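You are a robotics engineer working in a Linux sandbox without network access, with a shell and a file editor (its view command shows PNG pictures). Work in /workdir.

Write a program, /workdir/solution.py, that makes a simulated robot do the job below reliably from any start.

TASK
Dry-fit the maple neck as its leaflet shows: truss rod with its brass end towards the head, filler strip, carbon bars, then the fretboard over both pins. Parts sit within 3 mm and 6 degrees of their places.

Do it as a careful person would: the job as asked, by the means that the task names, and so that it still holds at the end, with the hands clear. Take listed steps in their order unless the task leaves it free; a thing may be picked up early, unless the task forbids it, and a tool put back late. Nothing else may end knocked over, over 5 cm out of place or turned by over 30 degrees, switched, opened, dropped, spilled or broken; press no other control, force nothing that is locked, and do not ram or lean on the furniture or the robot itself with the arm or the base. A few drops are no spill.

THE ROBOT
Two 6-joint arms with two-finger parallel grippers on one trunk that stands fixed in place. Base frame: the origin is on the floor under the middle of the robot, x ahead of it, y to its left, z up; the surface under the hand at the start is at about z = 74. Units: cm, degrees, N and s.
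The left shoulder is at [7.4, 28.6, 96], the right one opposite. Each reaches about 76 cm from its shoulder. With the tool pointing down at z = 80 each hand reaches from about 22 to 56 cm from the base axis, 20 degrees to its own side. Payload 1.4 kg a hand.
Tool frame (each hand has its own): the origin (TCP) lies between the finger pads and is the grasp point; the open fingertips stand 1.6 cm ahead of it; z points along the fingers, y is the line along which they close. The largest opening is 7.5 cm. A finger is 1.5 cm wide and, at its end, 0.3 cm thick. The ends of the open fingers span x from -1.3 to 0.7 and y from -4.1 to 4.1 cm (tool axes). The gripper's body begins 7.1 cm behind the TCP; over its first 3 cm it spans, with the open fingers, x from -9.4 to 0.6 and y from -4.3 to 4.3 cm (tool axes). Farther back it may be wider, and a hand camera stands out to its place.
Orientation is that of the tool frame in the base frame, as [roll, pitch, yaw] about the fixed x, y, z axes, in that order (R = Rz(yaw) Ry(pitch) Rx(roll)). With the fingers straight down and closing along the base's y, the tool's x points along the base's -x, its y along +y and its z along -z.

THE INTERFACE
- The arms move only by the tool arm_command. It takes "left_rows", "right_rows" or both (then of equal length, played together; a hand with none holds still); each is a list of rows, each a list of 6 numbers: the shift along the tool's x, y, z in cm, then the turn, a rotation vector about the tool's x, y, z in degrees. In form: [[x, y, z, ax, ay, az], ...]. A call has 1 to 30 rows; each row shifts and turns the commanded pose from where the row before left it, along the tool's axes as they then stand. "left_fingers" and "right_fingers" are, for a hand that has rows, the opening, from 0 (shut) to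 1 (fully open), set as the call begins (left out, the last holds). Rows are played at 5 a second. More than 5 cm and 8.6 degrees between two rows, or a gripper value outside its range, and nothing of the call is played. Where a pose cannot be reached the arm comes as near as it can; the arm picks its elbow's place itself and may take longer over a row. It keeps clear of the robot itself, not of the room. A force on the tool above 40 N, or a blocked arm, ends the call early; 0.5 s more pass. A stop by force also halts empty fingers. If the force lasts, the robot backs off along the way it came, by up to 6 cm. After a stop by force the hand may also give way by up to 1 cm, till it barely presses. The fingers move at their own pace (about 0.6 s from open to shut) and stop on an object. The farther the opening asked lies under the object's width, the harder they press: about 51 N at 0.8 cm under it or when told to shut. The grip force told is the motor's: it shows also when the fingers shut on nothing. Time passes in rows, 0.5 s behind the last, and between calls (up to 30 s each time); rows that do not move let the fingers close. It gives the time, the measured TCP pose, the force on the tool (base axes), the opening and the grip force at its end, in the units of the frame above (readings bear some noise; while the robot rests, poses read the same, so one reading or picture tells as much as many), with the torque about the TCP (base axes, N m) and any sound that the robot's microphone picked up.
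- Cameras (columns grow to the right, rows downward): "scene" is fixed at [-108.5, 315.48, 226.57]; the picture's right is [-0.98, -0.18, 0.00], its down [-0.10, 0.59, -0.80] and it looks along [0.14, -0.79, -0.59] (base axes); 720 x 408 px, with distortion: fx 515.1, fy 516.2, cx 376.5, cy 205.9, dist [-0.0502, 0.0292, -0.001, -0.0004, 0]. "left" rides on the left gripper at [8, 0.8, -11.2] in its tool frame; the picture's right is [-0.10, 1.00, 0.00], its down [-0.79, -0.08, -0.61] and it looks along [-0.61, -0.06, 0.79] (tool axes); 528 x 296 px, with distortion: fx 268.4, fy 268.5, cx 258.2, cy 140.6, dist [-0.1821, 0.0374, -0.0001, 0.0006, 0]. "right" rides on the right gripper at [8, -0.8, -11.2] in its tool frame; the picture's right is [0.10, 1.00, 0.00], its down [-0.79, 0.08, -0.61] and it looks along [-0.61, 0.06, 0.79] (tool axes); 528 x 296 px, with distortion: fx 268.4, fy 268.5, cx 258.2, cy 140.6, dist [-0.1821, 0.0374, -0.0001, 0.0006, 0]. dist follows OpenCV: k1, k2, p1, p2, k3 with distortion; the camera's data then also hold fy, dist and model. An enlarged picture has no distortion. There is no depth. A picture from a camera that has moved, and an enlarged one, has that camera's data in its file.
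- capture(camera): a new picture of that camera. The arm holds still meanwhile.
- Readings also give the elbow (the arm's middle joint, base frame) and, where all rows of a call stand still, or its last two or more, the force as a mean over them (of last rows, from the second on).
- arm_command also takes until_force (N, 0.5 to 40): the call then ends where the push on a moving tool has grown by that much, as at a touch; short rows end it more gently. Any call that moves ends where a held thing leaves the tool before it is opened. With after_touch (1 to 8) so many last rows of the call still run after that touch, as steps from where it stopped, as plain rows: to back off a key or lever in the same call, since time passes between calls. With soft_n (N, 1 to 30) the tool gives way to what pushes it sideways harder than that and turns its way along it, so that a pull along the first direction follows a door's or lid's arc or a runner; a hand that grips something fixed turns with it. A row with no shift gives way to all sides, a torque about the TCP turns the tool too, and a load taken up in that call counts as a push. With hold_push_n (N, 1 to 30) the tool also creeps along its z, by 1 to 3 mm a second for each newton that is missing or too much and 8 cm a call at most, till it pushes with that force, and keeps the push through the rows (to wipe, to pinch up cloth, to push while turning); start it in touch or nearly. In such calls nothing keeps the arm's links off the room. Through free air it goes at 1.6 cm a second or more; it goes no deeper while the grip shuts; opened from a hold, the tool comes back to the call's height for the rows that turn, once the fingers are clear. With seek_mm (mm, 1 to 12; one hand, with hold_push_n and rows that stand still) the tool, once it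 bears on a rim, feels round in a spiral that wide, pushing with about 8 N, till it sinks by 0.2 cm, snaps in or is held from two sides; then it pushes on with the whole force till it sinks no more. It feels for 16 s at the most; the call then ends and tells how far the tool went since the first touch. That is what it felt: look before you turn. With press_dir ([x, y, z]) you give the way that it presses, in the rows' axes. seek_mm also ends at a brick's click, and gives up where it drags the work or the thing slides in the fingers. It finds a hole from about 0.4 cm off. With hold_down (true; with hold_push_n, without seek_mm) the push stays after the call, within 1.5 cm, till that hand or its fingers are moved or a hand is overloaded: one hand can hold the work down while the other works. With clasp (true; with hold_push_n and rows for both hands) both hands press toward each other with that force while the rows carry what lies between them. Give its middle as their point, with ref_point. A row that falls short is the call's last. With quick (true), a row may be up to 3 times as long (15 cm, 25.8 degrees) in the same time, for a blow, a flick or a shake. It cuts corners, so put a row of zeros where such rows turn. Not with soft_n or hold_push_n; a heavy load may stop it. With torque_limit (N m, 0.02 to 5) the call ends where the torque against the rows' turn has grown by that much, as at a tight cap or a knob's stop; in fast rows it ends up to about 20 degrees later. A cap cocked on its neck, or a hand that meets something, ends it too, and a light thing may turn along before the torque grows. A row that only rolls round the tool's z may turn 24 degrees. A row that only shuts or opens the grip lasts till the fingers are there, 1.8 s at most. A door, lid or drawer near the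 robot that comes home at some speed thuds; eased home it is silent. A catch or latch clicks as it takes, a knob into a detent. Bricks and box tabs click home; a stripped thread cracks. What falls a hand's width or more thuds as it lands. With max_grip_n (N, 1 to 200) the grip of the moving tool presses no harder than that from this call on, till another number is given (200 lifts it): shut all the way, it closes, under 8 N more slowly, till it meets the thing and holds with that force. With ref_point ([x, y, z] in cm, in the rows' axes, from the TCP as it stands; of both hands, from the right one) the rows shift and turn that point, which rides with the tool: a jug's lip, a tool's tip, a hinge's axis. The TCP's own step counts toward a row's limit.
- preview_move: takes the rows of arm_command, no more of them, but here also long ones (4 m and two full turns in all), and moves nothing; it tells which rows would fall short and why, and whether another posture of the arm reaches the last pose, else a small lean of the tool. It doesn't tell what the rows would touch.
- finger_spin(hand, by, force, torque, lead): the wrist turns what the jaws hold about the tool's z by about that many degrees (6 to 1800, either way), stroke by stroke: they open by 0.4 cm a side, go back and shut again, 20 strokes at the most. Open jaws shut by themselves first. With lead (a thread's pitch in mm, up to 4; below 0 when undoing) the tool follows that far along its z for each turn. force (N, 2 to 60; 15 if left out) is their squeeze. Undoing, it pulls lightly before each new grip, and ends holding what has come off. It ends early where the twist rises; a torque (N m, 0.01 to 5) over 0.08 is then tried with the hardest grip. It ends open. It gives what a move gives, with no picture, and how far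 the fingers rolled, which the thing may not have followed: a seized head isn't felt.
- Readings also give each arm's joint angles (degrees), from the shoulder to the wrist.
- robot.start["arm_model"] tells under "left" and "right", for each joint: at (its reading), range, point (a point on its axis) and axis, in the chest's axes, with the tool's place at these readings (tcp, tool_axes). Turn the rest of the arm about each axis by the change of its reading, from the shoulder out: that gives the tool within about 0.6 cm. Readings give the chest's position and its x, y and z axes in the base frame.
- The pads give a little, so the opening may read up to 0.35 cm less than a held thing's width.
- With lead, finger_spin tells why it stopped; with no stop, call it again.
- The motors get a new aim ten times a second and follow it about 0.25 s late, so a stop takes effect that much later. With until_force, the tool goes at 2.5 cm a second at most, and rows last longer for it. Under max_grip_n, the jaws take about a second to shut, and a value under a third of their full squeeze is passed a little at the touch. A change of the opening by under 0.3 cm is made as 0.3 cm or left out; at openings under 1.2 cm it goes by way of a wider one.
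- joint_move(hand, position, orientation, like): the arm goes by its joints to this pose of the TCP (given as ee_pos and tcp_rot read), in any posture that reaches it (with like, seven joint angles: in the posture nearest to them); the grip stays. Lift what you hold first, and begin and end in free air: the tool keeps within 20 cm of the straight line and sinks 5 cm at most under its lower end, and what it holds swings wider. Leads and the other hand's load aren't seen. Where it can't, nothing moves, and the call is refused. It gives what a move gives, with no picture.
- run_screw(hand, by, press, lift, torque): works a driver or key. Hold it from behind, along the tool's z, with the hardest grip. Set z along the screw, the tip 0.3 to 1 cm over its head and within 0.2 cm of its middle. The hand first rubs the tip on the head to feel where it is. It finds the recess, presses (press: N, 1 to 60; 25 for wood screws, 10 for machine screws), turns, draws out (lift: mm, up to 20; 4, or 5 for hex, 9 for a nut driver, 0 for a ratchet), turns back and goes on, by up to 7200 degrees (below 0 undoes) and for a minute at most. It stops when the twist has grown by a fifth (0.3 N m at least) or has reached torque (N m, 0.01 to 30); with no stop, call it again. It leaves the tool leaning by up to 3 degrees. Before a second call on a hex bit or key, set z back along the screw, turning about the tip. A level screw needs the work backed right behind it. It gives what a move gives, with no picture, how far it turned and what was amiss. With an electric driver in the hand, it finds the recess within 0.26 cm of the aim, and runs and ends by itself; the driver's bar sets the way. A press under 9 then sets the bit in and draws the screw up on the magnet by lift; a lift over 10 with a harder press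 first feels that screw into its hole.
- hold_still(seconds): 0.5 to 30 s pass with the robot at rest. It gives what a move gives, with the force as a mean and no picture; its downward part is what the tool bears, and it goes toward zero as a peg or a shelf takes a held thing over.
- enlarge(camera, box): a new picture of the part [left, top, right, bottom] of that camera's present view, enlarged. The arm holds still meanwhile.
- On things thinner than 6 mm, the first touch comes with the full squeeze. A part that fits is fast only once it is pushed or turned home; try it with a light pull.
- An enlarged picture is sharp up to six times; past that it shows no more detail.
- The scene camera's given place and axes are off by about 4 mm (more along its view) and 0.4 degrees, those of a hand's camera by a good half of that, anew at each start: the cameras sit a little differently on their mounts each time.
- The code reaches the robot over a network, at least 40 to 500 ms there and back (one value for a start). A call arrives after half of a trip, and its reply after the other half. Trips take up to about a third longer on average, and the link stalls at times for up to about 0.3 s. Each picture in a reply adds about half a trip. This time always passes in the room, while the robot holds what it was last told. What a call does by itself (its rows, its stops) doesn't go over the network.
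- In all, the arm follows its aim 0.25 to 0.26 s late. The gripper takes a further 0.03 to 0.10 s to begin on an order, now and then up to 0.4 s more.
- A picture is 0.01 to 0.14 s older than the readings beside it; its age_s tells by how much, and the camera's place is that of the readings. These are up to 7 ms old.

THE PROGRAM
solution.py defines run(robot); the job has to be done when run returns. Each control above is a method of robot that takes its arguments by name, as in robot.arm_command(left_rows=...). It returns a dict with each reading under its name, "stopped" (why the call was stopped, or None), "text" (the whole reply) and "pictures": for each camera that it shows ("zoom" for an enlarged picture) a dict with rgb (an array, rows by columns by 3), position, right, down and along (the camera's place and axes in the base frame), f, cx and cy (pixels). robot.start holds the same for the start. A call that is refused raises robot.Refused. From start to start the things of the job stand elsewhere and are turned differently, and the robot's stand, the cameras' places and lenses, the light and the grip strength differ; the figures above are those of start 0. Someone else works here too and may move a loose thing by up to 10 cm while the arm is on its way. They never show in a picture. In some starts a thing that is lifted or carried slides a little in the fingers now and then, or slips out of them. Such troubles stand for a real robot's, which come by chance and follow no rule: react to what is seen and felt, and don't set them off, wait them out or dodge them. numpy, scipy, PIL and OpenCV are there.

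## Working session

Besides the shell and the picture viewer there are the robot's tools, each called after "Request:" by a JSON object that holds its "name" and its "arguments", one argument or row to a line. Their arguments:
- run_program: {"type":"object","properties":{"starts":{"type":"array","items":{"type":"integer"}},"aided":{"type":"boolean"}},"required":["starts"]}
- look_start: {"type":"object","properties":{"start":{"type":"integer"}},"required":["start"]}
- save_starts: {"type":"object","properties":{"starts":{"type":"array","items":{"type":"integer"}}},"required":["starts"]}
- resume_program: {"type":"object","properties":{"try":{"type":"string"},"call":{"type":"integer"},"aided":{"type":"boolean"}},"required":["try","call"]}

Start 0 reads:
clock: 0.0
left_ee_pos: [26.62, 5.94, 99.4]
left_tcp_rot: [-178.8, 0.2, 179.7]
left_ft_force: [0.3, -0.1, 0.3]
left_torque: [0.05, -0.01, -0.02]
left_finger_gap: 7.5
left_finger_force: 0.0
left_joint angles: [43.5, 15.8, 0.0, 83.4, 79.9, 89.3, 43.2]
left_elbow: [12.71, 23.71, 121.41]
right_ee_pos: [32.01, -22.8, 97.03]
right_tcp_rot: [179.5, -0.4, -180.0]
right_ft_force: [-0.1, -0.2, 0.1]
right_torque: [0.01, 0.0, 0.03]
right_finger_gap: 7.5
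right_finger_force: 0.1
right_joint angles: [13.0, 9.0, 0.0, 97.1, 74.1, 89.4, 13.0]
right_elbow: [11.98, -28.58, 122.1]
chest position: [-0.01, -0.02, 96.01]
chest axes: [[1.0, -0.0004, 0.0], [0.0004, 1.0, 0.0], [0.0, 0.0, 1.0]]
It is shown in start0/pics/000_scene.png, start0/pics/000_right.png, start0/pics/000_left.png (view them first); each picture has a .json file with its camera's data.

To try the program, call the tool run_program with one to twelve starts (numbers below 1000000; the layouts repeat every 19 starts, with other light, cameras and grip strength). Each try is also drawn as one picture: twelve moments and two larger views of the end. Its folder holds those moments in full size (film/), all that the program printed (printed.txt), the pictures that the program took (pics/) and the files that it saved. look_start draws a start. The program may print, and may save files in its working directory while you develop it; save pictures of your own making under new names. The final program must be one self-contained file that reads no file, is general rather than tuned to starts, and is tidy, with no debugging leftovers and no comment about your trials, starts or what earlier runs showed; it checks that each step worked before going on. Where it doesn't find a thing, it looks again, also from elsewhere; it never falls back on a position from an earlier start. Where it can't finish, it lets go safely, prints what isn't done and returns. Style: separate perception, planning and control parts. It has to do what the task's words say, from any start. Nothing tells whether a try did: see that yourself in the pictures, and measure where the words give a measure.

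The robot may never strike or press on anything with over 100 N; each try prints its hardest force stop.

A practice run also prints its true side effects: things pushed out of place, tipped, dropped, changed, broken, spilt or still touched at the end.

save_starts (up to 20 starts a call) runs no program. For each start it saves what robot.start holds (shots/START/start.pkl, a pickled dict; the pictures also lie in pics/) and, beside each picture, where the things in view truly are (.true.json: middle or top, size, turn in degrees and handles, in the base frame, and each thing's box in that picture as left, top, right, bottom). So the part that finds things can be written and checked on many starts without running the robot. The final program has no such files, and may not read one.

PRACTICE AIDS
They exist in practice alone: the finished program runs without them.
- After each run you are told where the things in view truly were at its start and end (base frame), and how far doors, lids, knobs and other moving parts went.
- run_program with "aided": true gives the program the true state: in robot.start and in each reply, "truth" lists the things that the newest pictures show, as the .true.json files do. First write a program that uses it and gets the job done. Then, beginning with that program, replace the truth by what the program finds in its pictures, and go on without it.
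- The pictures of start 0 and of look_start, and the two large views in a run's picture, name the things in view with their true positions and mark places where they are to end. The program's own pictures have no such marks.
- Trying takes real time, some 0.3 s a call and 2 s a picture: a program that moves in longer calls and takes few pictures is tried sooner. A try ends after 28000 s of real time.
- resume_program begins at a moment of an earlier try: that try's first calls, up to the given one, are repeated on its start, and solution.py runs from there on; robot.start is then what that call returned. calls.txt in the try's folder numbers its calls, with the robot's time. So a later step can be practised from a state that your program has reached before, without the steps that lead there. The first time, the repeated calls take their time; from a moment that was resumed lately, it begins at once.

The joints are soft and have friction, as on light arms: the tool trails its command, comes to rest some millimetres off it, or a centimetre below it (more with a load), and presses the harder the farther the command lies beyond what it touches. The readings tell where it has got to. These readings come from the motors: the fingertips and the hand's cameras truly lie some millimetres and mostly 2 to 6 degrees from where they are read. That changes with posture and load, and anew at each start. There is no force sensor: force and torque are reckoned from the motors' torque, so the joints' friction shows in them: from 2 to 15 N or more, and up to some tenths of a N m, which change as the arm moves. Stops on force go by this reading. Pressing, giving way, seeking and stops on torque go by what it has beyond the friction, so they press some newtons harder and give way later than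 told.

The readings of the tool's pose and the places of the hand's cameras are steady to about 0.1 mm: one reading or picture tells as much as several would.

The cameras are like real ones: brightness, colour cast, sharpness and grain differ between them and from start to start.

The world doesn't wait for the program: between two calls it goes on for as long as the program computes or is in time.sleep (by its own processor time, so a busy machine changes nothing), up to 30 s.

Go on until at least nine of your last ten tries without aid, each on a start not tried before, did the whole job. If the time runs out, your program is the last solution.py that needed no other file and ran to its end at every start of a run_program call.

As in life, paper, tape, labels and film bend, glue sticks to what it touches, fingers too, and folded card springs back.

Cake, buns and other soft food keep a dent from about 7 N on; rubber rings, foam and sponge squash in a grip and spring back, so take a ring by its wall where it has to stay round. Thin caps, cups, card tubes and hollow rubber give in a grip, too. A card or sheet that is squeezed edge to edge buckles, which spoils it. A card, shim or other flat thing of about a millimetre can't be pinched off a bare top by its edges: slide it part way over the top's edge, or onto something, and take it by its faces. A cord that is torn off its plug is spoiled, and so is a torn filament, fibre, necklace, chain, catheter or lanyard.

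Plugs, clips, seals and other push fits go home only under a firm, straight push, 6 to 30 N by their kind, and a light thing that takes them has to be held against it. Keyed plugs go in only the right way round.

```bash
cd /workdir; ls -laR . | head -50; cat start0/pics/*.json; nproc; free -g; python3 -c "import cv2, scipy, numpy; print(cv2.__version__, scipy.__version__, numpy.__version__)"; pip list 2>/dev/null
```

```text
.:
total 16
drwxr-xr-x  4 agent agent 4096 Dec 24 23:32 .
drwxr-xr-x 22 root  root  4096 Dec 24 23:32 ..
drwxr-xr-x  2 agent agent 4096 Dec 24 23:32 pics
drwxr-xr-x  3 agent agent 4096 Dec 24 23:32 start0

./pics:
total 8
drwxr-xr-x 2 agent agent 4096 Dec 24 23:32 .
drwxr-xr-x 4 agent agent 4096 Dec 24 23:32 ..

./start0:
total 12
drwxr-xr-x 3 agent agent 4096 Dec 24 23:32 .
drwxr-xr-x 4 agent agent 4096 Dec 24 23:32 ..
drwxr-xr-x 2 agent agent 4096 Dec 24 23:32 pics

./start0/pics:
total 888
drwxr-xr-x 2 agent agent   4096 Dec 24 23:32 .
drwxr-xr-x 3 agent agent   4096 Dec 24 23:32 ..
-rw-r--r-- 1 agent agent    272 Jan  1  1970 000_left.json
-rw-r--r-- 1 agent agent 238836 Jan  1  1970 000_left.png
-rw-r--r-- 1 agent agent    275 Jan  1  1970 000_right.json
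-rw-r--r-- 1 agent agent 218422 Jan  1  1970 000_right.png
-rw-r--r-- 1 agent agent    277 Jan  1  1970 000_scene.json
-rw-r--r-- 1 agent agent 424737 Jan  1  1970 000_scene.png
{"position": [18.66, 7.03, 110.54], "right": [0.1036, 0.9945, -0.0206], "down": [0.7848, -0.069, 0.6159], "along": [0.611, -0.08, -0.7876], "f": 268.4, "cx": 258.2, "cy": 140.6, "fy": 268.5, "dist": [-0.1821, 0.0374, -0.0001, 0.0006, 0], "model": "radial", "age_s": 0.021}{"position": [24.15, -23.74, 108.32], "right": [-0.0966, 0.9953, 0.0098], "down": [0.7912, 0.0708, 0.6075], "along": [0.604, 0.0663, -0.7943], "f": 268.4, "cx": 258.2, "cy": 140.6, "fy": 268.5, "dist": [-0.1821, 0.0374, -0.0001, 0.0006, 0], "model": "radial", "age_s": 0.044}{"position": [-108.5, 315.48, 226.57], "right": [-0.9843, -0.1765, 0.0], "down": [-0.1049, 0.5853, -0.804], "along": [0.1419, -0.7914, -0.5946], "f": 515.1, "cx": 376.5, "cy": 205.9, "fy": 516.2, "dist": [-0.0502, 0.0292, -0.001, -0.0004, 0], "model": "radial", "age_s": 0.089}2
               total        used        free      shared  buff/cache   available
Mem:               3           0           3           0           0           3
Swap:              0           0           0
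4.12.0 1.16.1 2.3.5
```

View /workdir/start0/pics/000_scene.png

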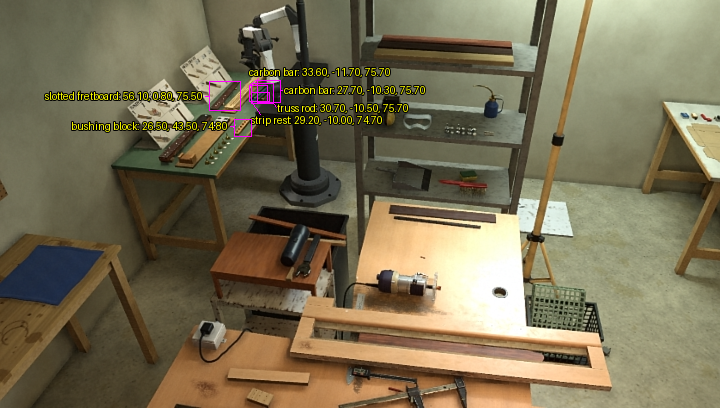

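View /workdir/start0/pics/000_right.png

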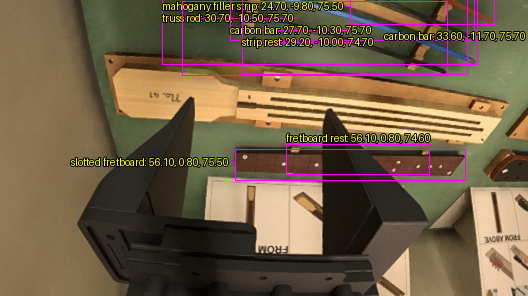

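View /workdir/start0/pics/000_left.png

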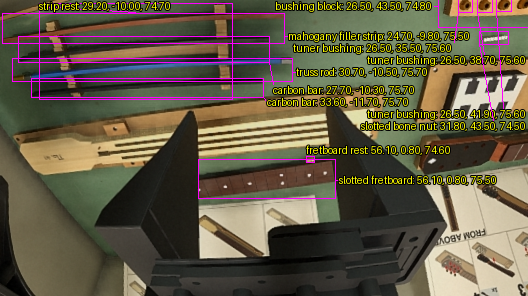

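Request:
{"name": "save_starts", "arguments": {
  "starts": [0,1,2,3,4,5,6,7,8,9,10,11,12,13,14,15,16,17,18]
}}

```text
shots/0: start.pkl, pics/000_scene.true.json, pics/000_right.true.json, pics/000_left.true.json
shots/1: start.pkl, pics/000_scene.true.json, pics/000_right.true.json, pics/000_left.true.json
shots/2: start.pkl, pics/000_scene.true.json, pics/000_right.true.json, pics/000_left.true.json
shots/3: start.pkl, pics/000_scene.true.json, pics/000_right.true.json, pics/000_left.true.json
shots/4: start.pkl, pics/000_scene.true.json, pics/000_right.true.json, pics/000_left.true.json
shots/5: start.pkl, pics/000_scene.true.json, pics/000_right.true.json, pics/000_left.true.json
shots/6: start.pkl, pics/000_scene.true.json, pics/000_right.true.json, pics/000_left.true.json
shots/7: start.pkl, pics/000_scene.true.json, pics/000_right.true.json, pics/000_left.true.json
shots/8: start.pkl, pics/000_scene.true.json, pics/000_right.true.json, pics/000_left.true.json
shots/9: start.pkl, pics/000_scene.true.json, pics/000_right.true.json, pics/000_left.true.json
shots/10: start.pkl, pics/000_scene.true.json, pics/000_right.true.json, pics/000_left.true.json
shots/11: start.pkl, pics/000_scene.true.json, pics/000_right.true.json, pics/000_left.true.json
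shots/12: start.pkl, pics/000_scene.true.json, pics/000_right.true.json, pics/000_left.true.json
shots/13: start.pkl, pics/000_scene.true.json, pics/000_right.true.json, pics/000_left.true.json
shots/14: start.pkl, pics/000_scene.true.json, pics/000_right.true.json, pics/000_left.true.json
shots/15: start.pkl, pics/000_scene.true.json, pics/000_right.true.json, pics/000_left.true.json
shots/16: start.pkl, pics/000_scene.true.json, pics/000_right.true.json, pics/000_left.true.json
shots/17: start.pkl, pics/000_scene.true.json, pics/000_right.true.json, pics/000_left.true.json
shots/18: start.pkl, pics/000_scene.true.json, pics/000_right.true.json, pics/000_left.true.json
```

Request:
{"name": "look_start", "arguments": {
  "start": 1
}}

```text
clock: 0.0
left_ee_pos: [27.07, -4.59, 97.27]
left_tcp_rot: [-179.6, 0.8, 179.6]
left_ft_force: [0.8, 0.2, 0.3]
left_torque: [0.0, 0.02, -0.01]
left_finger_gap: 7.51
left_finger_force: 0.1
left_joint angles: [53.8, 36.6, 0.0, 57.6, 84.9, 90.4, 53.4]
left_elbow: [16.49, 15.7, 117.21]
right_ee_pos: [31.4, -41.61, 97.08]
right_tcp_rot: [-179.0, 0.4, 179.8]
right_ft_force: [0.0, 0.3, -0.7]
right_torque: [-0.06, 0.03, -0.01]
right_finger_gap: 7.51
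right_finger_force: 0.1
right_joint angles: [-20.9, 9.8, 0.0, 96.0, 73.5, 90.8, -20.7]
right_elbow: [12.02, -32.29, 121.99]
chest position: [0.01, -0.0, 95.98]
chest axes: [[1.0, 0.0, 0.0], [0.0, 1.0, 0.0], [0.0, 0.0, 1.0]]
pictures: runs/002_start1/pics/000_scene.png, runs/002_start1/pics/000_right.png, runs/002_start1/pics/000_left.png
```

```bash
cd /workdir; ls shots/0 shots/0/pics; for f in shots/0/pics/*.true.json; do echo $f; cat $f; echo; done; python3 -c "
import pickle
s=pickle.load(open('shots/0/start.pkl','rb'))
for k,v in s.items():
    if k=='pictures':
        for c,p in v.items(): print(c,{a:(b if a!='rgb' else b.shape) for a,b in p.items()})
    else: print(k,v)
"
```

```text
shots/0:
pics
start.pkl

shots/0/pics:
000_left.json
000_left.png
000_left.true.json
000_right.json
000_right.png
000_right.true.json
000_scene.json
000_scene.png
000_scene.true.json
shots/0/pics/000_left.true.json
{"time_s": 0.0, "things": [{"name": "truss rod", "centre": [30.7, -10.5, 75.7], "size": [43.3, 0.9, 1.0], "yaw": -96.0, "tilt": 0, "foot_top_z": [75.2, 76.1], "box": [12, 58, 292, 81]}, {"name": "mahogany filler strip", "centre": [24.7, -9.8, 75.5], "size": [40.6, 0.6, 0.6], "yaw": -96.0, "tilt": 0, "foot_top_z": [75.2, 75.8], "box": [2, 13, 284, 43]}, {"name": "carbon bar", "centre": [27.7, -10.3, 75.7], "size": [37.0, 0.5, 1.0], "yaw": -96.0, "tilt": 0, "foot_top_z": [75.2, 76.1], "box": [18, 36, 269, 62]}, {"name": "carbon bar", "centre": [33.6, -11.7, 75.7], "size": [37.0, 0.5, 1.0], "yaw": -96.0, "tilt": 0, "foot_top_z": [75.2, 76.1], "box": [31, 78, 263, 97]}, {"name": "slotted fretboard", "centre": [56.1, 0.8, 75.5], "size": [46.0, 5.9, 0.6], "yaw": -87.0, "tilt": 0, "foot_top_z": [75.2, 75.8], "box": [198, 159, 335, 198]}, {"name": "strip rest", "centre": [29.2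, -10.0, 74.7], "size": [25.4, 12.0, 1.5], "yaw": -96.0, "tilt": 0, "foot_top_z": [74.0, 75.5], "box": [39, 3, 232, 99]}, {"name": "tuner bushing", "centre": [26.5, 35.5, 75.6], "size": [1.5, 1.5, 1.5], "yaw": -5.0, "tilt": 0, "foot_top_z": [74.8, 76.3], "box": [458, -2, 472, 12]}, {"name": "fretboard rest", "centre": [56.1, 0.8, 74.6], "size": [27.4, 6.6, 1.2], "yaw": -87.0, "tilt": 0, "foot_top_z": [74.0, 75.2], "box": [306, 156, 314, 162]}, {"name": "tuner bushing", "centre": [26.5, 38.7, 75.6], "size": [1.5, 1.5, 1.5], "yaw": -22.0, "tilt": 0, "foot_top_z": [74.8, 76.3], "box": [477, -2, 492, 12]}, {"name": "tuner bushing", "centre": [26.5, 41.9, 75.6], "size": [1.5, 1.5, 1.5], "yaw": -39.0, "tilt": 0, "foot_top_z": [74.8, 76.3], "box": [496, -2, 511, 11]}, {"name": "bushing block", "centre": [26.5, 43.5, 74.8], "size": [20.0, 3.2, 1.6], "yaw": -90.0, "tilt": 0, "foot_top_z": [74.0, 75.6], "box": [438, -24, 538, 27]}, {"name": "slotted bone nut", "centre": [31.8, 43.5, 74.5], "size": [4.4, 0.5, 1.0], "yaw": -86.0, "tilt": 0, "foot_top_z": [74.0, 74.9], "box": [479, 31, 508, 44]}]}
shots/0/pics/000_right.true.json
{"time_s": 0.0, "things": [{"name": "truss rod", "centre": [30.7, -10.5, 75.7], "size": [43.3, 0.9, 1.0], "yaw": -96.0, "tilt": 0, "foot_top_z": [75.2, 76.1], "box": [162, -30, 477, 64]}, {"name": "mahogany filler strip", "centre": [24.7, -9.8, 75.5], "size": [40.6, 0.6, 0.6], "yaw": -96.0, "tilt": 0, "foot_top_z": [75.2, 75.8], "box": [350, -38, 494, 24]}, {"name": "carbon bar", "centre": [27.7, -10.3, 75.7], "size": [37.0, 0.5, 1.0], "yaw": -96.0, "tilt": 0, "foot_top_z": [75.2, 76.1], "box": [230, -41, 474, 40]}, {"name": "carbon bar", "centre": [33.6, -11.7, 75.7], "size": [37.0, 0.5, 1.0], "yaw": -96.0, "tilt": 0, "foot_top_z": [75.2, 76.1], "box": [182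, 1, 447, 75]}, {"name": "slotted fretboard", "centre": [56.1, 0.8, 75.5], "size": [46.0, 5.9, 0.6], "yaw": -87.0, "tilt": 0, "foot_top_z": [75.2, 75.8], "box": [235, 149, 465, 180]}, {"name": "strip rest", "centre": [29.2, -10.0, 74.7], "size": [25.4, 12.0, 1.5], "yaw": -96.0, "tilt": 0, "foot_top_z": [74.0, 75.5], "box": [242, -41, 467, 74]}, {"name": "tuner bushing", "centre": [26.5, 35.5, 75.6], "size": [1.5, 1.5, 1.5], "yaw": -5.0, "tilt": 0, "foot_top_z": [74.8, 76.3]}, {"name": "fretboard rest", "centre": [56.1, 0.8, 74.6], "size": [27.4, 6.6, 1.2], "yaw": -87.0, "tilt": 0, "foot_top_z": [74.0, 75.2], "box": [286, 144, 429, 174]}, {"name": "tuner bushing", "centre": [26.5, 38.7, 75.6], "size": [1.5, 1.5, 1.5], "yaw": -22.0, "tilt": 0, "foot_top_z": [74.8, 76.3]}, {"name": "tuner bushing", "centre": [26.5, 41.9, 75.6], "size": [1.5, 1.5, 1.5], "yaw": -39.0, "tilt": 0, "foot_top_z": [74.8, 76.3]}, {"name": "bushing block", "centre": [26.5, 43.5, 74.8], "size": [20.0, 3.2, 1.6], "yaw": -90.0, "tilt": 0, "foot_top_z": [74.0, 75.6]}, {"name": "slotted bone nut", "centre": [31.8, 43.5, 74.5], "size": [4.4, 0.5, 1.0], "yaw": -86.0, "tilt": 0, "foot_top_z": [74.0, 74.9]}]}
shots/0/pics/000_scene.true.json
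{"time_s": 0.0, "things": [{"name": "truss rod", "centre": [30.7, -10.5, 75.7], "size": [43.3, 0.9, 1.0], "yaw": -96.0, "tilt": 0, "foot_top_z": [75.2, 76.1], "box": [251, 83, 273, 103]}, {"name": "mahogany filler strip", "centre": [24.7, -9.8, 75.5], "size": [40.6, 0.6, 0.6], "yaw": -96.0, "tilt": 0, "foot_top_z": [75.2, 75.8]}, {"name": "carbon bar", "centre": [27.7, -10.3, 75.7], "size": [37.0, 0.5, 1.0], "yaw": -96.0, "tilt": 0, "foot_top_z": [75.2, 76.1], "box": [257, 80, 280, 102]}, {"name": "carbon bar", "centre": [33.6, -11.7, 75.7], "size": [37.0, 0.5, 1.0], "yaw": -96.0, "tilt": 0, "foot_top_z": [75.2, 76.1], "box": [249, 85, 267, 101]}, {"name": "slotted fretboard", "centre": [56.1, 0.8, 75.5], "size": [46.0, 5.9, 0.6], "yaw": -87.0, "tilt": 0, "foot_top_z": [75.2, 75.8], "box": [209, 81, 240, 110]}, {"name": "strip rest", "centre": [29.2, -10.0, 74.7], "size": [25.4, 12.0, 1.5], "yaw": -96.0, "tilt": 0, "foot_top_z": [74.0, 75.5], "box": [251, 92, 269, 101]}, {"name": "tuner bushing", "centre": [26.5, 35.5, 75.6], "size": [1.5, 1.5, 1.5], "yaw": -5.0, "tilt": 0, "foot_top_z": [74.8, 76.3]}, {"name": "fretboard rest", "centre": [56.1, 0.8, 74.6], "size": [27.4, 6.6, 1.2], "yaw": -87.0, "tilt": 0, "foot_top_z": [74.0, 75.2]}, {"name": "tuner bushing", "centre": [26.5, 38.7, 75.6], "size": [1.5, 1.5, 1.5], "yaw": -22.0, "tilt": 0, "foot_top_z": [74.8, 76.3]}, {"name": "tuner bushing", "centre": [26.5, 41.9, 75.6], "size": [1.5, 1.5, 1.5], "yaw": -39.0, "tilt": 0, "foot_top_z": [74.8, 76.3]}, {"name": "bushing block", "centre": [26.5, 43.5, 74.8], "size": [20.0, 3.2, 1.6], "yaw": -90.0, "tilt": 0, "foot_top_z": [74.0, 75.6], "box": [234, 119, 251, 136]}, {"name": "slotted bone nut", "centre": [31.8, 43.5, 74.5], "size": [4.4, 0.5, 1.0], "yaw": -86.0, "tilt": 0, "foot_top_z":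 [74.0, 74.9]}]}
stopped None
text clock: 0.0
left_ee_pos: [26.62, 5.94, 99.4]
left_tcp_rot: [-178.8, 0.2, 179.7]
left_ft_force: [0.3, -0.1, 0.3]
left_torque: [0.05, -0.01, -0.02]
left_finger_gap: 7.5
left_finger_force: 0.0
left_joint angles: [43.5, 15.8, 0.0, 83.4, 79.9, 89.3, 43.2]
left_elbow: [12.71, 23.71, 121.41]
right_ee_pos: [32.01, -22.8, 97.03]
right_tcp_rot: [179.5, -0.4, -180.0]
right_ft_force: [-0.1, -0.2, 0.1]
right_torque: [0.01, 0.0, 0.03]
right_finger_gap: 7.5
right_finger_force: 0.1
right_joint angles: [13.0, 9.0, 0.0, 97.1, 74.1, 89.4, 13.0]
right_elbow: [11.98, -28.58, 122.1]
chest position: [-0.01, -0.02, 96.01]
chest axes: [[1.0, -0.0004, 0.0], [0.0004, 1.0, 0.0], [0.0, 0.0, 1.0]]
clock 0.0
left_ee_pos [26.62, 5.94, 99.4]
left_tcp_rot [-178.8, 0.2, 179.7]
left_ft_force [0.3, -0.1, 0.3]
left_torque [0.05, -0.01, -0.02]
left_finger_gap 7.5
left_finger_force 0.0
left_joint angles [43.5, 15.8, 0.0, 83.4, 79.9, 89.3, 43.2]
left_elbow [12.71, 23.71, 121.41]
right_ee_pos [32.01, -22.8, 97.03]
right_tcp_rot [179.5, -0.4, -180.0]
right_ft_force [-0.1, -0.2, 0.1]
right_torque [0.01, 0.0, 0.03]
right_finger_gap 7.5
right_finger_force 0.1
right_joint angles [13.0, 9.0, 0.0, 97.1, 74.1, 89.4, 13.0]
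right_elbow [11.98, -28.58, 122.1]
chest position [-0.01, -0.02, 96.01]
chest axes [[1.0, -0.0004, 0.0], [0.0004, 1.0, 0.0], [0.0, 0.0, 1.0]]
scene {'position': array([-108.5 ,  315.48,  226.57]), 'right': array([-0.9843, -0.1765,  0.    ]), 'down': array([-0.1049,  0.5853, -0.804 ]), 'along': array([ 0.1419, -0.7914, -0.5946]), 'f': 515.1, 'cx': 376.5, 'cy': 205.9, 'fy': 516.2, 'dist': array([-0.0502,  0.0292, -0.001 , -0.0004,  0.    ]), 'model': 'radial', 'age_s': 0.089, 'rgb': (408, 720, 3)}
right {'position': array([ 24.15, -23.74, 108.32]), 'right': array([-0.0966,  0.9953,  0.0098]), 'down': array([0.7912, 0.0708, 0.6075]), 'along': array([ 0.604 ,  0.0663, -0.7943]), 'f': 268.4, 'cx': 258.2, 'cy': 140.6, 'fy': 268.5, 'dist': array([-1.821e-01,  3.740e-02, -1.000e-04,  6.000e-04,  0.000e+00]), 'model': 'radial', 'age_s': 0.044, 'rgb': (296, 528, 3)}
left {'position': array([ 18.66,   7.03, 110.54]), 'right': array([ 0.1036,  0.9945, -0.0206]), 'down': array([ 0.7848, -0.069 ,  0.6159]), 'along': array([ 0.611 , -0.08  , -0.7876]), 'f': 268.4, 'cx': 258.2, 'cy': 140.6, 'fy': 268.5, 'dist': array([-1.821e-01,  3.740e-02, -1.000e-04,  6.000e-04,  0.000e+00]), 'model': 'radial', 'age_s': 0.021, 'rgb': (296, 528, 3)}
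arm_model {'left': {'at': [43.55, 15.78, 0.0, 83.36, 79.91, 89.29, 43.25], 'range': [[-148.0, 173.0], [-88.0, 118.0], [0.0, 0.0], [2.0, 175.0], [-88.0, 88.0], [2.0, 178.0], [-118.0, 118.0]], 'point': [[6.0, 30.0, -4.09], [7.45, 28.62, 0.0], [7.45, 28.62, 0.0], [12.65, 23.67, 25.41], [30.87, 6.35, 27.44], [33.83, 3.55, 20.11], [30.98, 6.2, 16.51]], 'axis': [[0.0, 0.0, -1.0], [0.6889, 0.7248, 0.0], [0.0, 0.0, 0.0], [0.6889, 0.7248, 0.0], [0.6889, 0.7248, 0.0], [0.7247, -0.6889, 0.0166], [-0.0035, 0.0204, 0.9998]], 'slides': [False, False, False, False, False, False, False], 'tcp': [26.62, 5.95, 3.4], 'tool_axes': [[-1.0, 0.0053, -0.0037], [0.0054, 0.9998, -0.0204], [0.0035, -0.0204, -0.9998]]}, 'right': {'at': [13.03, 9.05, 0.0, 97.06, 74.11, 89.4, 13.03], 'range': [[-148.0, 173.0], [-88.0, 118.0], [0.0, 0.0], [2.0, 175.0], [-88.0, 88.0], [2.0, 178.0], [-118.0, 118.0]], 'point': [[6.0, -30.0, -4.09], [7.95, -29.55, 0.0], [7.95, -29.55, 0.0], [11.99, -28.61, 26.07], [36.55, -22.93, 25.04], [40.37, -22.04, 17.62], [36.5, -22.9, 14.11]], 'axis': [[0.0, 0.0, 1.0], [-0.2255, 0.9742, 0.0], [0.0, 0.0, 0.0], [-0.2255, 0.9742, 0.0], [-0.2255, 0.9742, 0.0], [-0.9742, -0.2255, 0.0039], [-0.0061, 0.0094, -0.9999]], 'slides': [False, False, False, False, False, False, False], 'tcp': [32.02, -22.78, 1.03], 'tool_axes': [[-1.0, -0.0001, 0.0061], [0.0, 1.0, 0.0094], [-0.0061, 0.0094, -0.9999]]}}
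```

View /workdir/runs/002_start1/pics/000_scene.png

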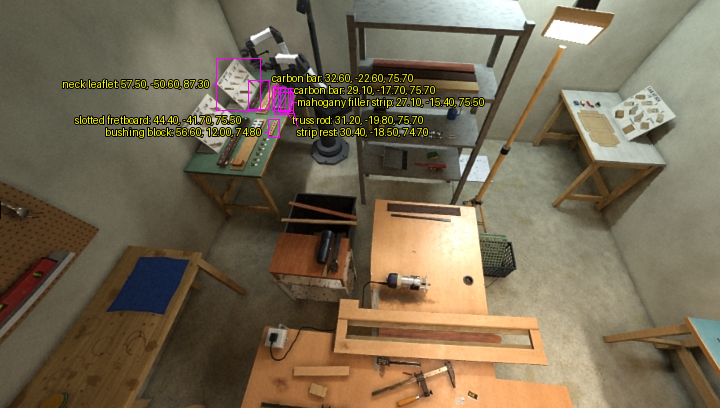

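```bash
cd /workdir; mkdir -p v; cat > montage.py <<'E'
import pickle, cv2, numpy as np, json
for g in range(0,19,5):
    rows=[]
    for s in range(g,min(g+5,19)):
        st=pickle.load(open(f'shots/{s}/start.pkl','rb'))
        r=np.hstack([st['pictures'][c]['rgb'][::-1,::-1,::-1] for c in('left','right')]).copy()
        cv2.putText(r,str(s),(5,25),0,1,(0,255,255),2)
        rows.append(r)
    cv2.imwrite(f'v/m{g}.png',np.vstack(rows))
for s in range(19):
    st=pickle.load(open(f'shots/{s}/start.pkl','rb'))
    T={}
    for c in('scene','left','right'):
        for t in json.load(open(f'shots/{s}/pics/000_{c}.true.json'))['things']:
            T[(t['name'],tuple(t['centre']))]=t
    print('---',s,st['left_ee_pos'],st['right_ee_pos'],st['chest position'])
    for k,t in sorted(T.items()):
        if 'bushing' in k[0] or 'nut' in k[0]: continue
        print('  ',t['name'],t['centre'],t['size'],t['yaw'],t['tilt'])
E
python3 montage.py
```

```text
--- 0 [26.62, 5.94, 99.4] [32.01, -22.8, 97.03] [-0.01, -0.02, 96.01]
   carbon bar [27.7, -10.3, 75.7] [37.0, 0.5, 1.0] -96.0 0
   carbon bar [33.6, -11.7, 75.7] [37.0, 0.5, 1.0] -96.0 0
   fretboard rest [56.1, 0.8, 74.6] [27.4, 6.6, 1.2] -87.0 0
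   mahogany filler strip [24.7, -9.8, 75.5] [40.6, 0.6, 0.6] -96.0 0
   slotted fretboard [56.1, 0.8, 75.5] [46.0, 5.9, 0.6] -87.0 0
   strip rest [29.2, -10.0, 74.7] [25.4, 12.0, 1.5] -96.0 0
   truss rod [30.7, -10.5, 75.7] [43.3, 0.9, 1.0] -96.0 0
--- 1 [27.07, -4.59, 97.27] [31.4, -41.61, 97.08] [0.01, -0.0, 95.98]
   carbon bar [29.1, -17.7, 75.7] [37.0, 0.5, 1.0] -137.0 0
   carbon bar [32.6, -22.6, 75.7] [37.0, 0.5, 1.0] -137.0 0
   fretboard rest [44.4, -41.7, 74.6] [27.4, 6.6, 1.2] -135.0 0
   mahogany filler strip [27.1, -15.4, 75.5] [40.6, 0.6, 0.6] -137.0 0
   neck leaflet [57.5, -50.6, 87.3] [42.0, 19.3, 26.5] -134.0 0
   slotted fretboard [44.4, -41.7, 75.5] [46.0, 5.9, 0.6] -135.0 0
   strip rest [30.4, -18.5, 74.7] [25.4, 12.0, 1.5] -137.0 0
   truss rod [31.2, -19.8, 75.7] [43.3, 0.9, 1.0] -137.0 0
--- 2 [27.44, 2.32, 97.09] [34.88, -34.65, 97.0] [-0.01, -0.0, 96.0]
   carbon bar [32.5, -12.4, 75.7] [37.0, 0.5, 1.0] -91.0 0
   carbon bar [38.5, -13.2, 75.7] [37.0, 0.5, 1.0] -91.0 0
   fretboard rest [59.7, -13.9, 74.6] [27.4, 6.6, 1.2] -92.0 0
   mahogany filler strip [29.5, -12.2, 75.5] [40.6, 0.6, 0.6] -91.0 0
   slotted fretboard [59.7, -13.9, 75.5] [46.0, 5.9, 0.6] -92.0 0
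   strip rest [34.0, -12.0, 74.7] [25.4, 12.0, 1.5] -91.0 0
   truss rod [35.5, -12.4, 75.7] [43.3, 0.9, 1.0] -91.0 0
--- 3 [27.01, 5.33, 97.1] [30.62, -24.77, 96.98] [0.0, -0.0, 96.0]
   carbon bar [32.0, -8.7, 75.7] [37.0, 0.5, 1.0] -95.0 0
   carbon bar [37.8, -10.1, 75.7] [37.0, 0.5, 1.0] -95.0 0
   fretboard rest [59.4, -8.1, 74.6] [27.4, 6.6, 1.2] -90.0 0
   mahogany filler strip [29.0, -8.3, 75.5] [40.6, 0.6, 0.6] -95.0 0
   slotted fretboard [59.4, -8.1, 75.5] [46.0, 5.9, 0.6] -90.0 0
   strip rest [33.5, -8.4, 74.7] [25.4, 12.0, 1.5] -95.0 0
   truss rod [34.9, -8.9, 75.7] [43.3, 0.9, 1.0] -95.0 0
--- 4 [33.03, 21.56, 97.11] [30.78, -13.07, 97.07] [0.0, -0.0, 96.0]
   carbon bar [37.6, -5.5, 75.7] [37.0, 0.5, 1.0] -40.0 0
   carbon bar [42.0, -1.4, 75.7] [37.0, 0.5, 1.0] -40.0 0
   fretboard rest [46.4, 25.9, 74.6] [27.4, 6.6, 1.2] -48.0 0
   mahogany filler strip [35.6, -7.7, 75.5] [40.6, 0.6, 0.6] -40.0 0
   neck leaflet [61.3, 33.3, 87.3] [42.0, 19.3, 26.5] -44.0 0
   slotted fretboard [46.4, 25.9, 75.5] [46.0, 5.9, 0.6] -48.0 0
   strip rest [38.2, -4.1, 74.7] [25.4, 12.0, 1.5] -40.0 0
   truss rod [39.5, -3.1, 75.7] [43.3, 0.9, 1.0] -40.0 0
--- 5 [27.46, -0.23, 97.17] [31.02, -24.31, 97.01] [-0.01, -0.01, 96.0]
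   carbon bar [37.7, -17.6, 75.7] [37.0, 0.5, 1.0] -83.0 0
   carbon bar [43.8, -17.6, 75.7] [37.0, 0.5, 1.0] -83.0 0
   fretboard rest [65.0, -15.0, 74.6] [27.4, 6.6, 1.2] -91.0 0
   mahogany filler strip [34.7, -17.9, 75.5] [40.6, 0.6, 0.6] -83.0 0
   slotted fretboard [65.0, -15.0, 75.5] [46.0, 5.9, 0.6] -91.0 0
   strip rest [39.2, -17.0, 74.7] [25.4, 12.0, 1.5] -83.0 0
   truss rod [40.7, -17.2, 75.7] [43.3, 0.9, 1.0] -83.0 0
--- 6 [32.29, 22.19, 96.96] [27.83, -43.5, 100.42] [-0.0, 0.02, 96.0]
   carbon bar [39.6, -1.5, 75.7] [37.0, 0.5, 1.0] -40.0 0
   carbon bar [44.0, 2.6, 75.7] [37.0, 0.5, 1.0] -40.0 0
   fretboard rest [53.3, 23.5, 74.6] [27.4, 6.6, 1.2] -45.0 0
   mahogany filler strip [37.6, -3.8, 75.5] [40.6, 0.6, 0.6] -40.0 0
   neck leaflet [61.7, 38.8, 87.3] [42.0, 19.3, 26.5] -46.0 0
   slotted fretboard [53.3, 23.5, 75.5] [46.0, 5.9, 0.6] -45.0 0
   strip rest [40.2, -0.1, 74.7] [25.4, 12.0, 1.5] -40.0 0
   truss rod [41.4, 0.8, 75.7] [43.3, 0.9, 1.0] -40.0 0
--- 7 [35.99, 23.6, 97.0] [28.47, -42.67, 96.73] [-0.01, -0.01, 96.01]
   carbon bar [38.3, 2.0, 75.7] [37.0, 0.5, 1.0] -51.0 0
   carbon bar [43.4, 5.2, 75.7] [37.0, 0.5, 1.0] -51.0 0
   fretboard rest [56.4, 21.9, 74.6] [27.4, 6.6, 1.2] -45.0 0
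   mahogany filler strip [35.9, 0.1, 75.5] [40.6, 0.6, 0.6] -51.0 0
   neck leaflet [63.7, 39.3, 87.3] [42.0, 19.3, 26.5] -44.0 0
   slotted fretboard [56.4, 21.9, 75.5] [46.0, 5.9, 0.6] -45.0 0
   strip rest [39.2, 3.2, 74.7] [25.4, 12.0, 1.5] -51.0 0
   truss rod [40.5, 3.9, 75.7] [43.3, 0.9, 1.0] -51.0 0
--- 8 [27.29, 3.59, 99.77] [32.59, -22.19, 97.04] [0.01, 0.01, 95.98]
   carbon bar [38.7, -12.9, 75.7] [37.0, 0.5, 1.0] -93.0 0
   carbon bar [44.7, -14.0, 75.7] [37.0, 0.5, 1.0] -93.0 0
   fretboard rest [65.1, -10.8, 74.6] [27.4, 6.6, 1.2] -88.0 0
   mahogany filler strip [35.7, -12.6, 75.5] [40.6, 0.6, 0.6] -93.0 0
   slotted fretboard [65.1, -10.8, 75.5] [46.0, 5.9, 0.6] -88.0 0
   strip rest [40.2, -12.5, 74.7] [25.4, 12.0, 1.5] -93.0 0
   truss rod [41.7, -13.0, 75.7] [43.3, 0.9, 1.0] -93.0 0
--- 9 [30.07, 15.16, 97.05] [26.05, -8.29, 101.9] [0.02, -0.01, 95.99]
   carbon bar [37.9, 3.5, 75.7] [37.0, 0.5, 1.0] -87.0 0
   carbon bar [44.0, 3.0, 75.7] [37.0, 0.5, 1.0] -87.0 0
   fretboard rest [64.7, 0.7, 74.6] [27.4, 6.6, 1.2] -91.0 0
   mahogany filler strip [34.9, 3.4, 75.5] [40.6, 0.6, 0.6] -87.0 0
   slotted fretboard [64.7, 0.7, 75.5] [46.0, 5.9, 0.6] -91.0 0
   strip rest [39.4, 3.9, 74.7] [25.4, 12.0, 1.5] -87.0 0
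   truss rod [40.9, 3.7, 75.7] [43.3, 0.9, 1.0] -87.0 0
--- 10 [27.1, -4.01, 97.31] [27.2, -37.92, 100.06] [0.0, -0.0, 95.99]
   carbon bar [28.8, -22.9, 75.7] [37.0, 0.5, 1.0] -95.0 0
   carbon bar [34.7, -24.1, 75.7] [37.0, 0.5, 1.0] -95.0 0
   fretboard rest [56.1, -12.9, 74.6] [27.4, 6.6, 1.2] -88.0 0
   mahogany filler strip [25.8, -22.5, 75.5] [40.6, 0.6, 0.6] -95.0 0
   slotted fretboard [56.1, -12.9, 75.5] [46.0, 5.9, 0.6] -88.0 0
   strip rest [30.3, -22.6, 74.7] [25.4, 12.0, 1.5] -95.0 0
   truss rod [31.8, -23.0, 75.7] [43.3, 0.9, 1.0] -95.0 0
--- 11 [26.2, 7.35, 101.03] [30.37, -13.82, 97.06] [0.01, -0.0, 95.98]
   carbon bar [32.1, 2.3, 75.7] [37.0, 0.5, 1.0] -91.0 0
   carbon bar [38.1, 1.4, 75.7] [37.0, 0.5, 1.0] -91.0 0
   fretboard rest [60.6, -7.2, 74.6] [27.4, 6.6, 1.2] -88.0 0
   mahogany filler strip [29.1, 2.4, 75.5] [40.6, 0.6, 0.6] -91.0 0
   slotted fretboard [60.6, -7.2, 75.5] [46.0, 5.9, 0.6] -88.0 0
   strip rest [33.6, 2.7, 74.7] [25.4, 12.0, 1.5] -91.0 0
   truss rod [35.1, 2.3, 75.7] [43.3, 0.9, 1.0] -91.0 0
--- 12 [27.47, 1.81, 97.14] [29.2, -35.49, 96.99] [0.01, -0.0, 96.01]
   carbon bar [27.3, -17.3, 75.7] [37.0, 0.5, 1.0] -91.0 0
   carbon bar [33.3, -18.2, 75.7] [37.0, 0.5, 1.0] -91.0 0
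   fretboard rest [55.8, -10.9, 74.6] [27.4, 6.6, 1.2] -89.0 0
   mahogany filler strip [24.3, -17.1, 75.5] [40.6, 0.6, 0.6] -91.0 0
   slotted fretboard [55.8, -10.9, 75.5] [46.0, 5.9, 0.6] -89.0 0
   strip rest [28.8, -16.9, 74.7] [25.4, 12.0, 1.5] -91.0 0
   truss rod [30.3, -17.3, 75.7] [43.3, 0.9, 1.0] -91.0 0
--- 13 [31.57, 10.61, 97.1] [29.98, -14.41, 97.03] [-0.0, 0.01, 96.0]
   carbon bar [33.8, 0.2, 75.7] [37.0, 0.5, 1.0] -89.0 0
   carbon bar [39.9, -0.6, 75.7] [37.0, 0.5, 1.0] -89.0 0
   fretboard rest [61.4, -9.4, 74.6] [27.4, 6.6, 1.2] -92.0 0
   mahogany filler strip [30.8, 0.3, 75.5] [40.6, 0.6, 0.6] -89.0 0
   slotted fretboard [61.4, -9.4, 75.5] [46.0, 5.9, 0.6] -92.0 0
   strip rest [35.3, 0.6, 74.7] [25.4, 12.0, 1.5] -89.0 0
   truss rod [36.8, 0.3, 75.7] [43.3, 0.9, 1.0] -89.0 0
--- 14 [32.13, 8.81, 97.15] [36.01, -29.27, 97.08] [0.0, 0.01, 95.99]
   carbon bar [27.6, -7.6, 75.7] [37.0, 0.5, 1.0] -97.0 0
   carbon bar [33.4, -9.2, 75.7] [37.0, 0.5, 1.0] -97.0 0
   fretboard rest [56.1, -4.4, 74.6] [27.4, 6.6, 1.2] -90.0 0
   mahogany filler strip [24.6, -7.1, 75.5] [40.6, 0.6, 0.6] -97.0 0
   neck leaflet [72.3, -11.2, 87.3] [42.0, 19.3, 26.5] -92.0 0
   slotted fretboard [56.1, -4.4, 75.5] [46.0, 5.9, 0.6] -90.0 0
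   strip rest [29.1, -7.4, 74.7] [25.4, 12.0, 1.5] -97.0 0
   truss rod [30.5, -7.9, 75.7] [43.3, 0.9, 1.0] -97.0 0
--- 15 [27.51, 0.26, 97.15] [24.91, -30.44, 96.9] [-0.0, 0.01, 96.0]
   carbon bar [28.9, -15.2, 75.7] [37.0, 0.5, 1.0] -86.0 0
   carbon bar [34.9, -15.6, 75.7] [37.0, 0.5, 1.0] -86.0 0
   fretboard rest [54.6, -18.1, 74.6] [27.4, 6.6, 1.2] -88.0 0
   mahogany filler strip [25.9, -15.3, 75.5] [40.6, 0.6, 0.6] -86.0 0
   slotted fretboard [54.6, -18.1, 75.5] [46.0, 5.9, 0.6] -88.0 0
   strip rest [30.4, -14.7, 74.7] [25.4, 12.0, 1.5] -86.0 0
   truss rod [31.9, -14.9, 75.7] [43.3, 0.9, 1.0] -86.0 0
--- 16 [26.97, 4.1, 100.44] [30.12, -25.48, 96.96] [-0.0, 0.0, 96.02]
   carbon bar [33.8, -11.8, 75.7] [37.0, 0.5, 1.0] -93.0 0
   carbon bar [39.8, -13.0, 75.7] [37.0, 0.5, 1.0] -93.0 0
   fretboard rest [60.1, -13.4, 74.6] [27.4, 6.6, 1.2] -92.0 0
   mahogany filler strip [30.8, -11.5, 75.5] [40.6, 0.6, 0.6] -93.0 0
   slotted fretboard [60.1, -13.4, 75.5] [46.0, 5.9, 0.6] -92.0 0
   strip rest [35.3, -11.5, 74.7] [25.4, 12.0, 1.5] -93.0 0
   truss rod [36.8, -11.9, 75.7] [43.3, 0.9, 1.0] -93.0 0
--- 17 [26.61, 5.91, 97.13] [36.73, -21.76, 97.06] [-0.01, -0.01, 95.99]
   carbon bar [38.5, -9.6, 75.7] [37.0, 0.5, 1.0] -88.0 0
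   carbon bar [44.5, -10.2, 75.7] [37.0, 0.5, 1.0] -88.0 0
   fretboard rest [64.7, -0.4, 74.6] [27.4, 6.6, 1.2] -90.0 0
   mahogany filler strip [35.5, -9.6, 75.5] [40.6, 0.6, 0.6] -88.0 0
   slotted fretboard [64.7, -0.4, 75.5] [46.0, 5.9, 0.6] -90.0 0
   strip rest [40.0, -9.2, 74.7] [25.4, 12.0, 1.5] -88.0 0
   truss rod [41.5, -9.5, 75.7] [43.3, 0.9, 1.0] -88.0 0
--- 18 [27.46, 2.39, 97.15] [31.37, -23.25, 97.09] [-0.01, -0.01, 96.0]
   carbon bar [36.9, -10.7, 75.7] [37.0, 0.5, 1.0] -86.0 0
   carbon bar [42.9, -11.0, 75.7] [37.0, 0.5, 1.0] -86.0 0
   fretboard rest [65.9, -14.7, 74.6] [27.4, 6.6, 1.2] -87.0 0
   mahogany filler strip [33.9, -10.8, 75.5] [40.6, 0.6, 0.6] -86.0 0
   slotted fretboard [65.9, -14.7, 75.5] [46.0, 5.9, 0.6] -87.0 0
   strip rest [38.3, -10.1, 74.7] [25.4, 12.0, 1.5] -86.0 0
   truss rod [39.9, -10.4, 75.7] [43.3, 0.9, 1.0] -86.0 0
```

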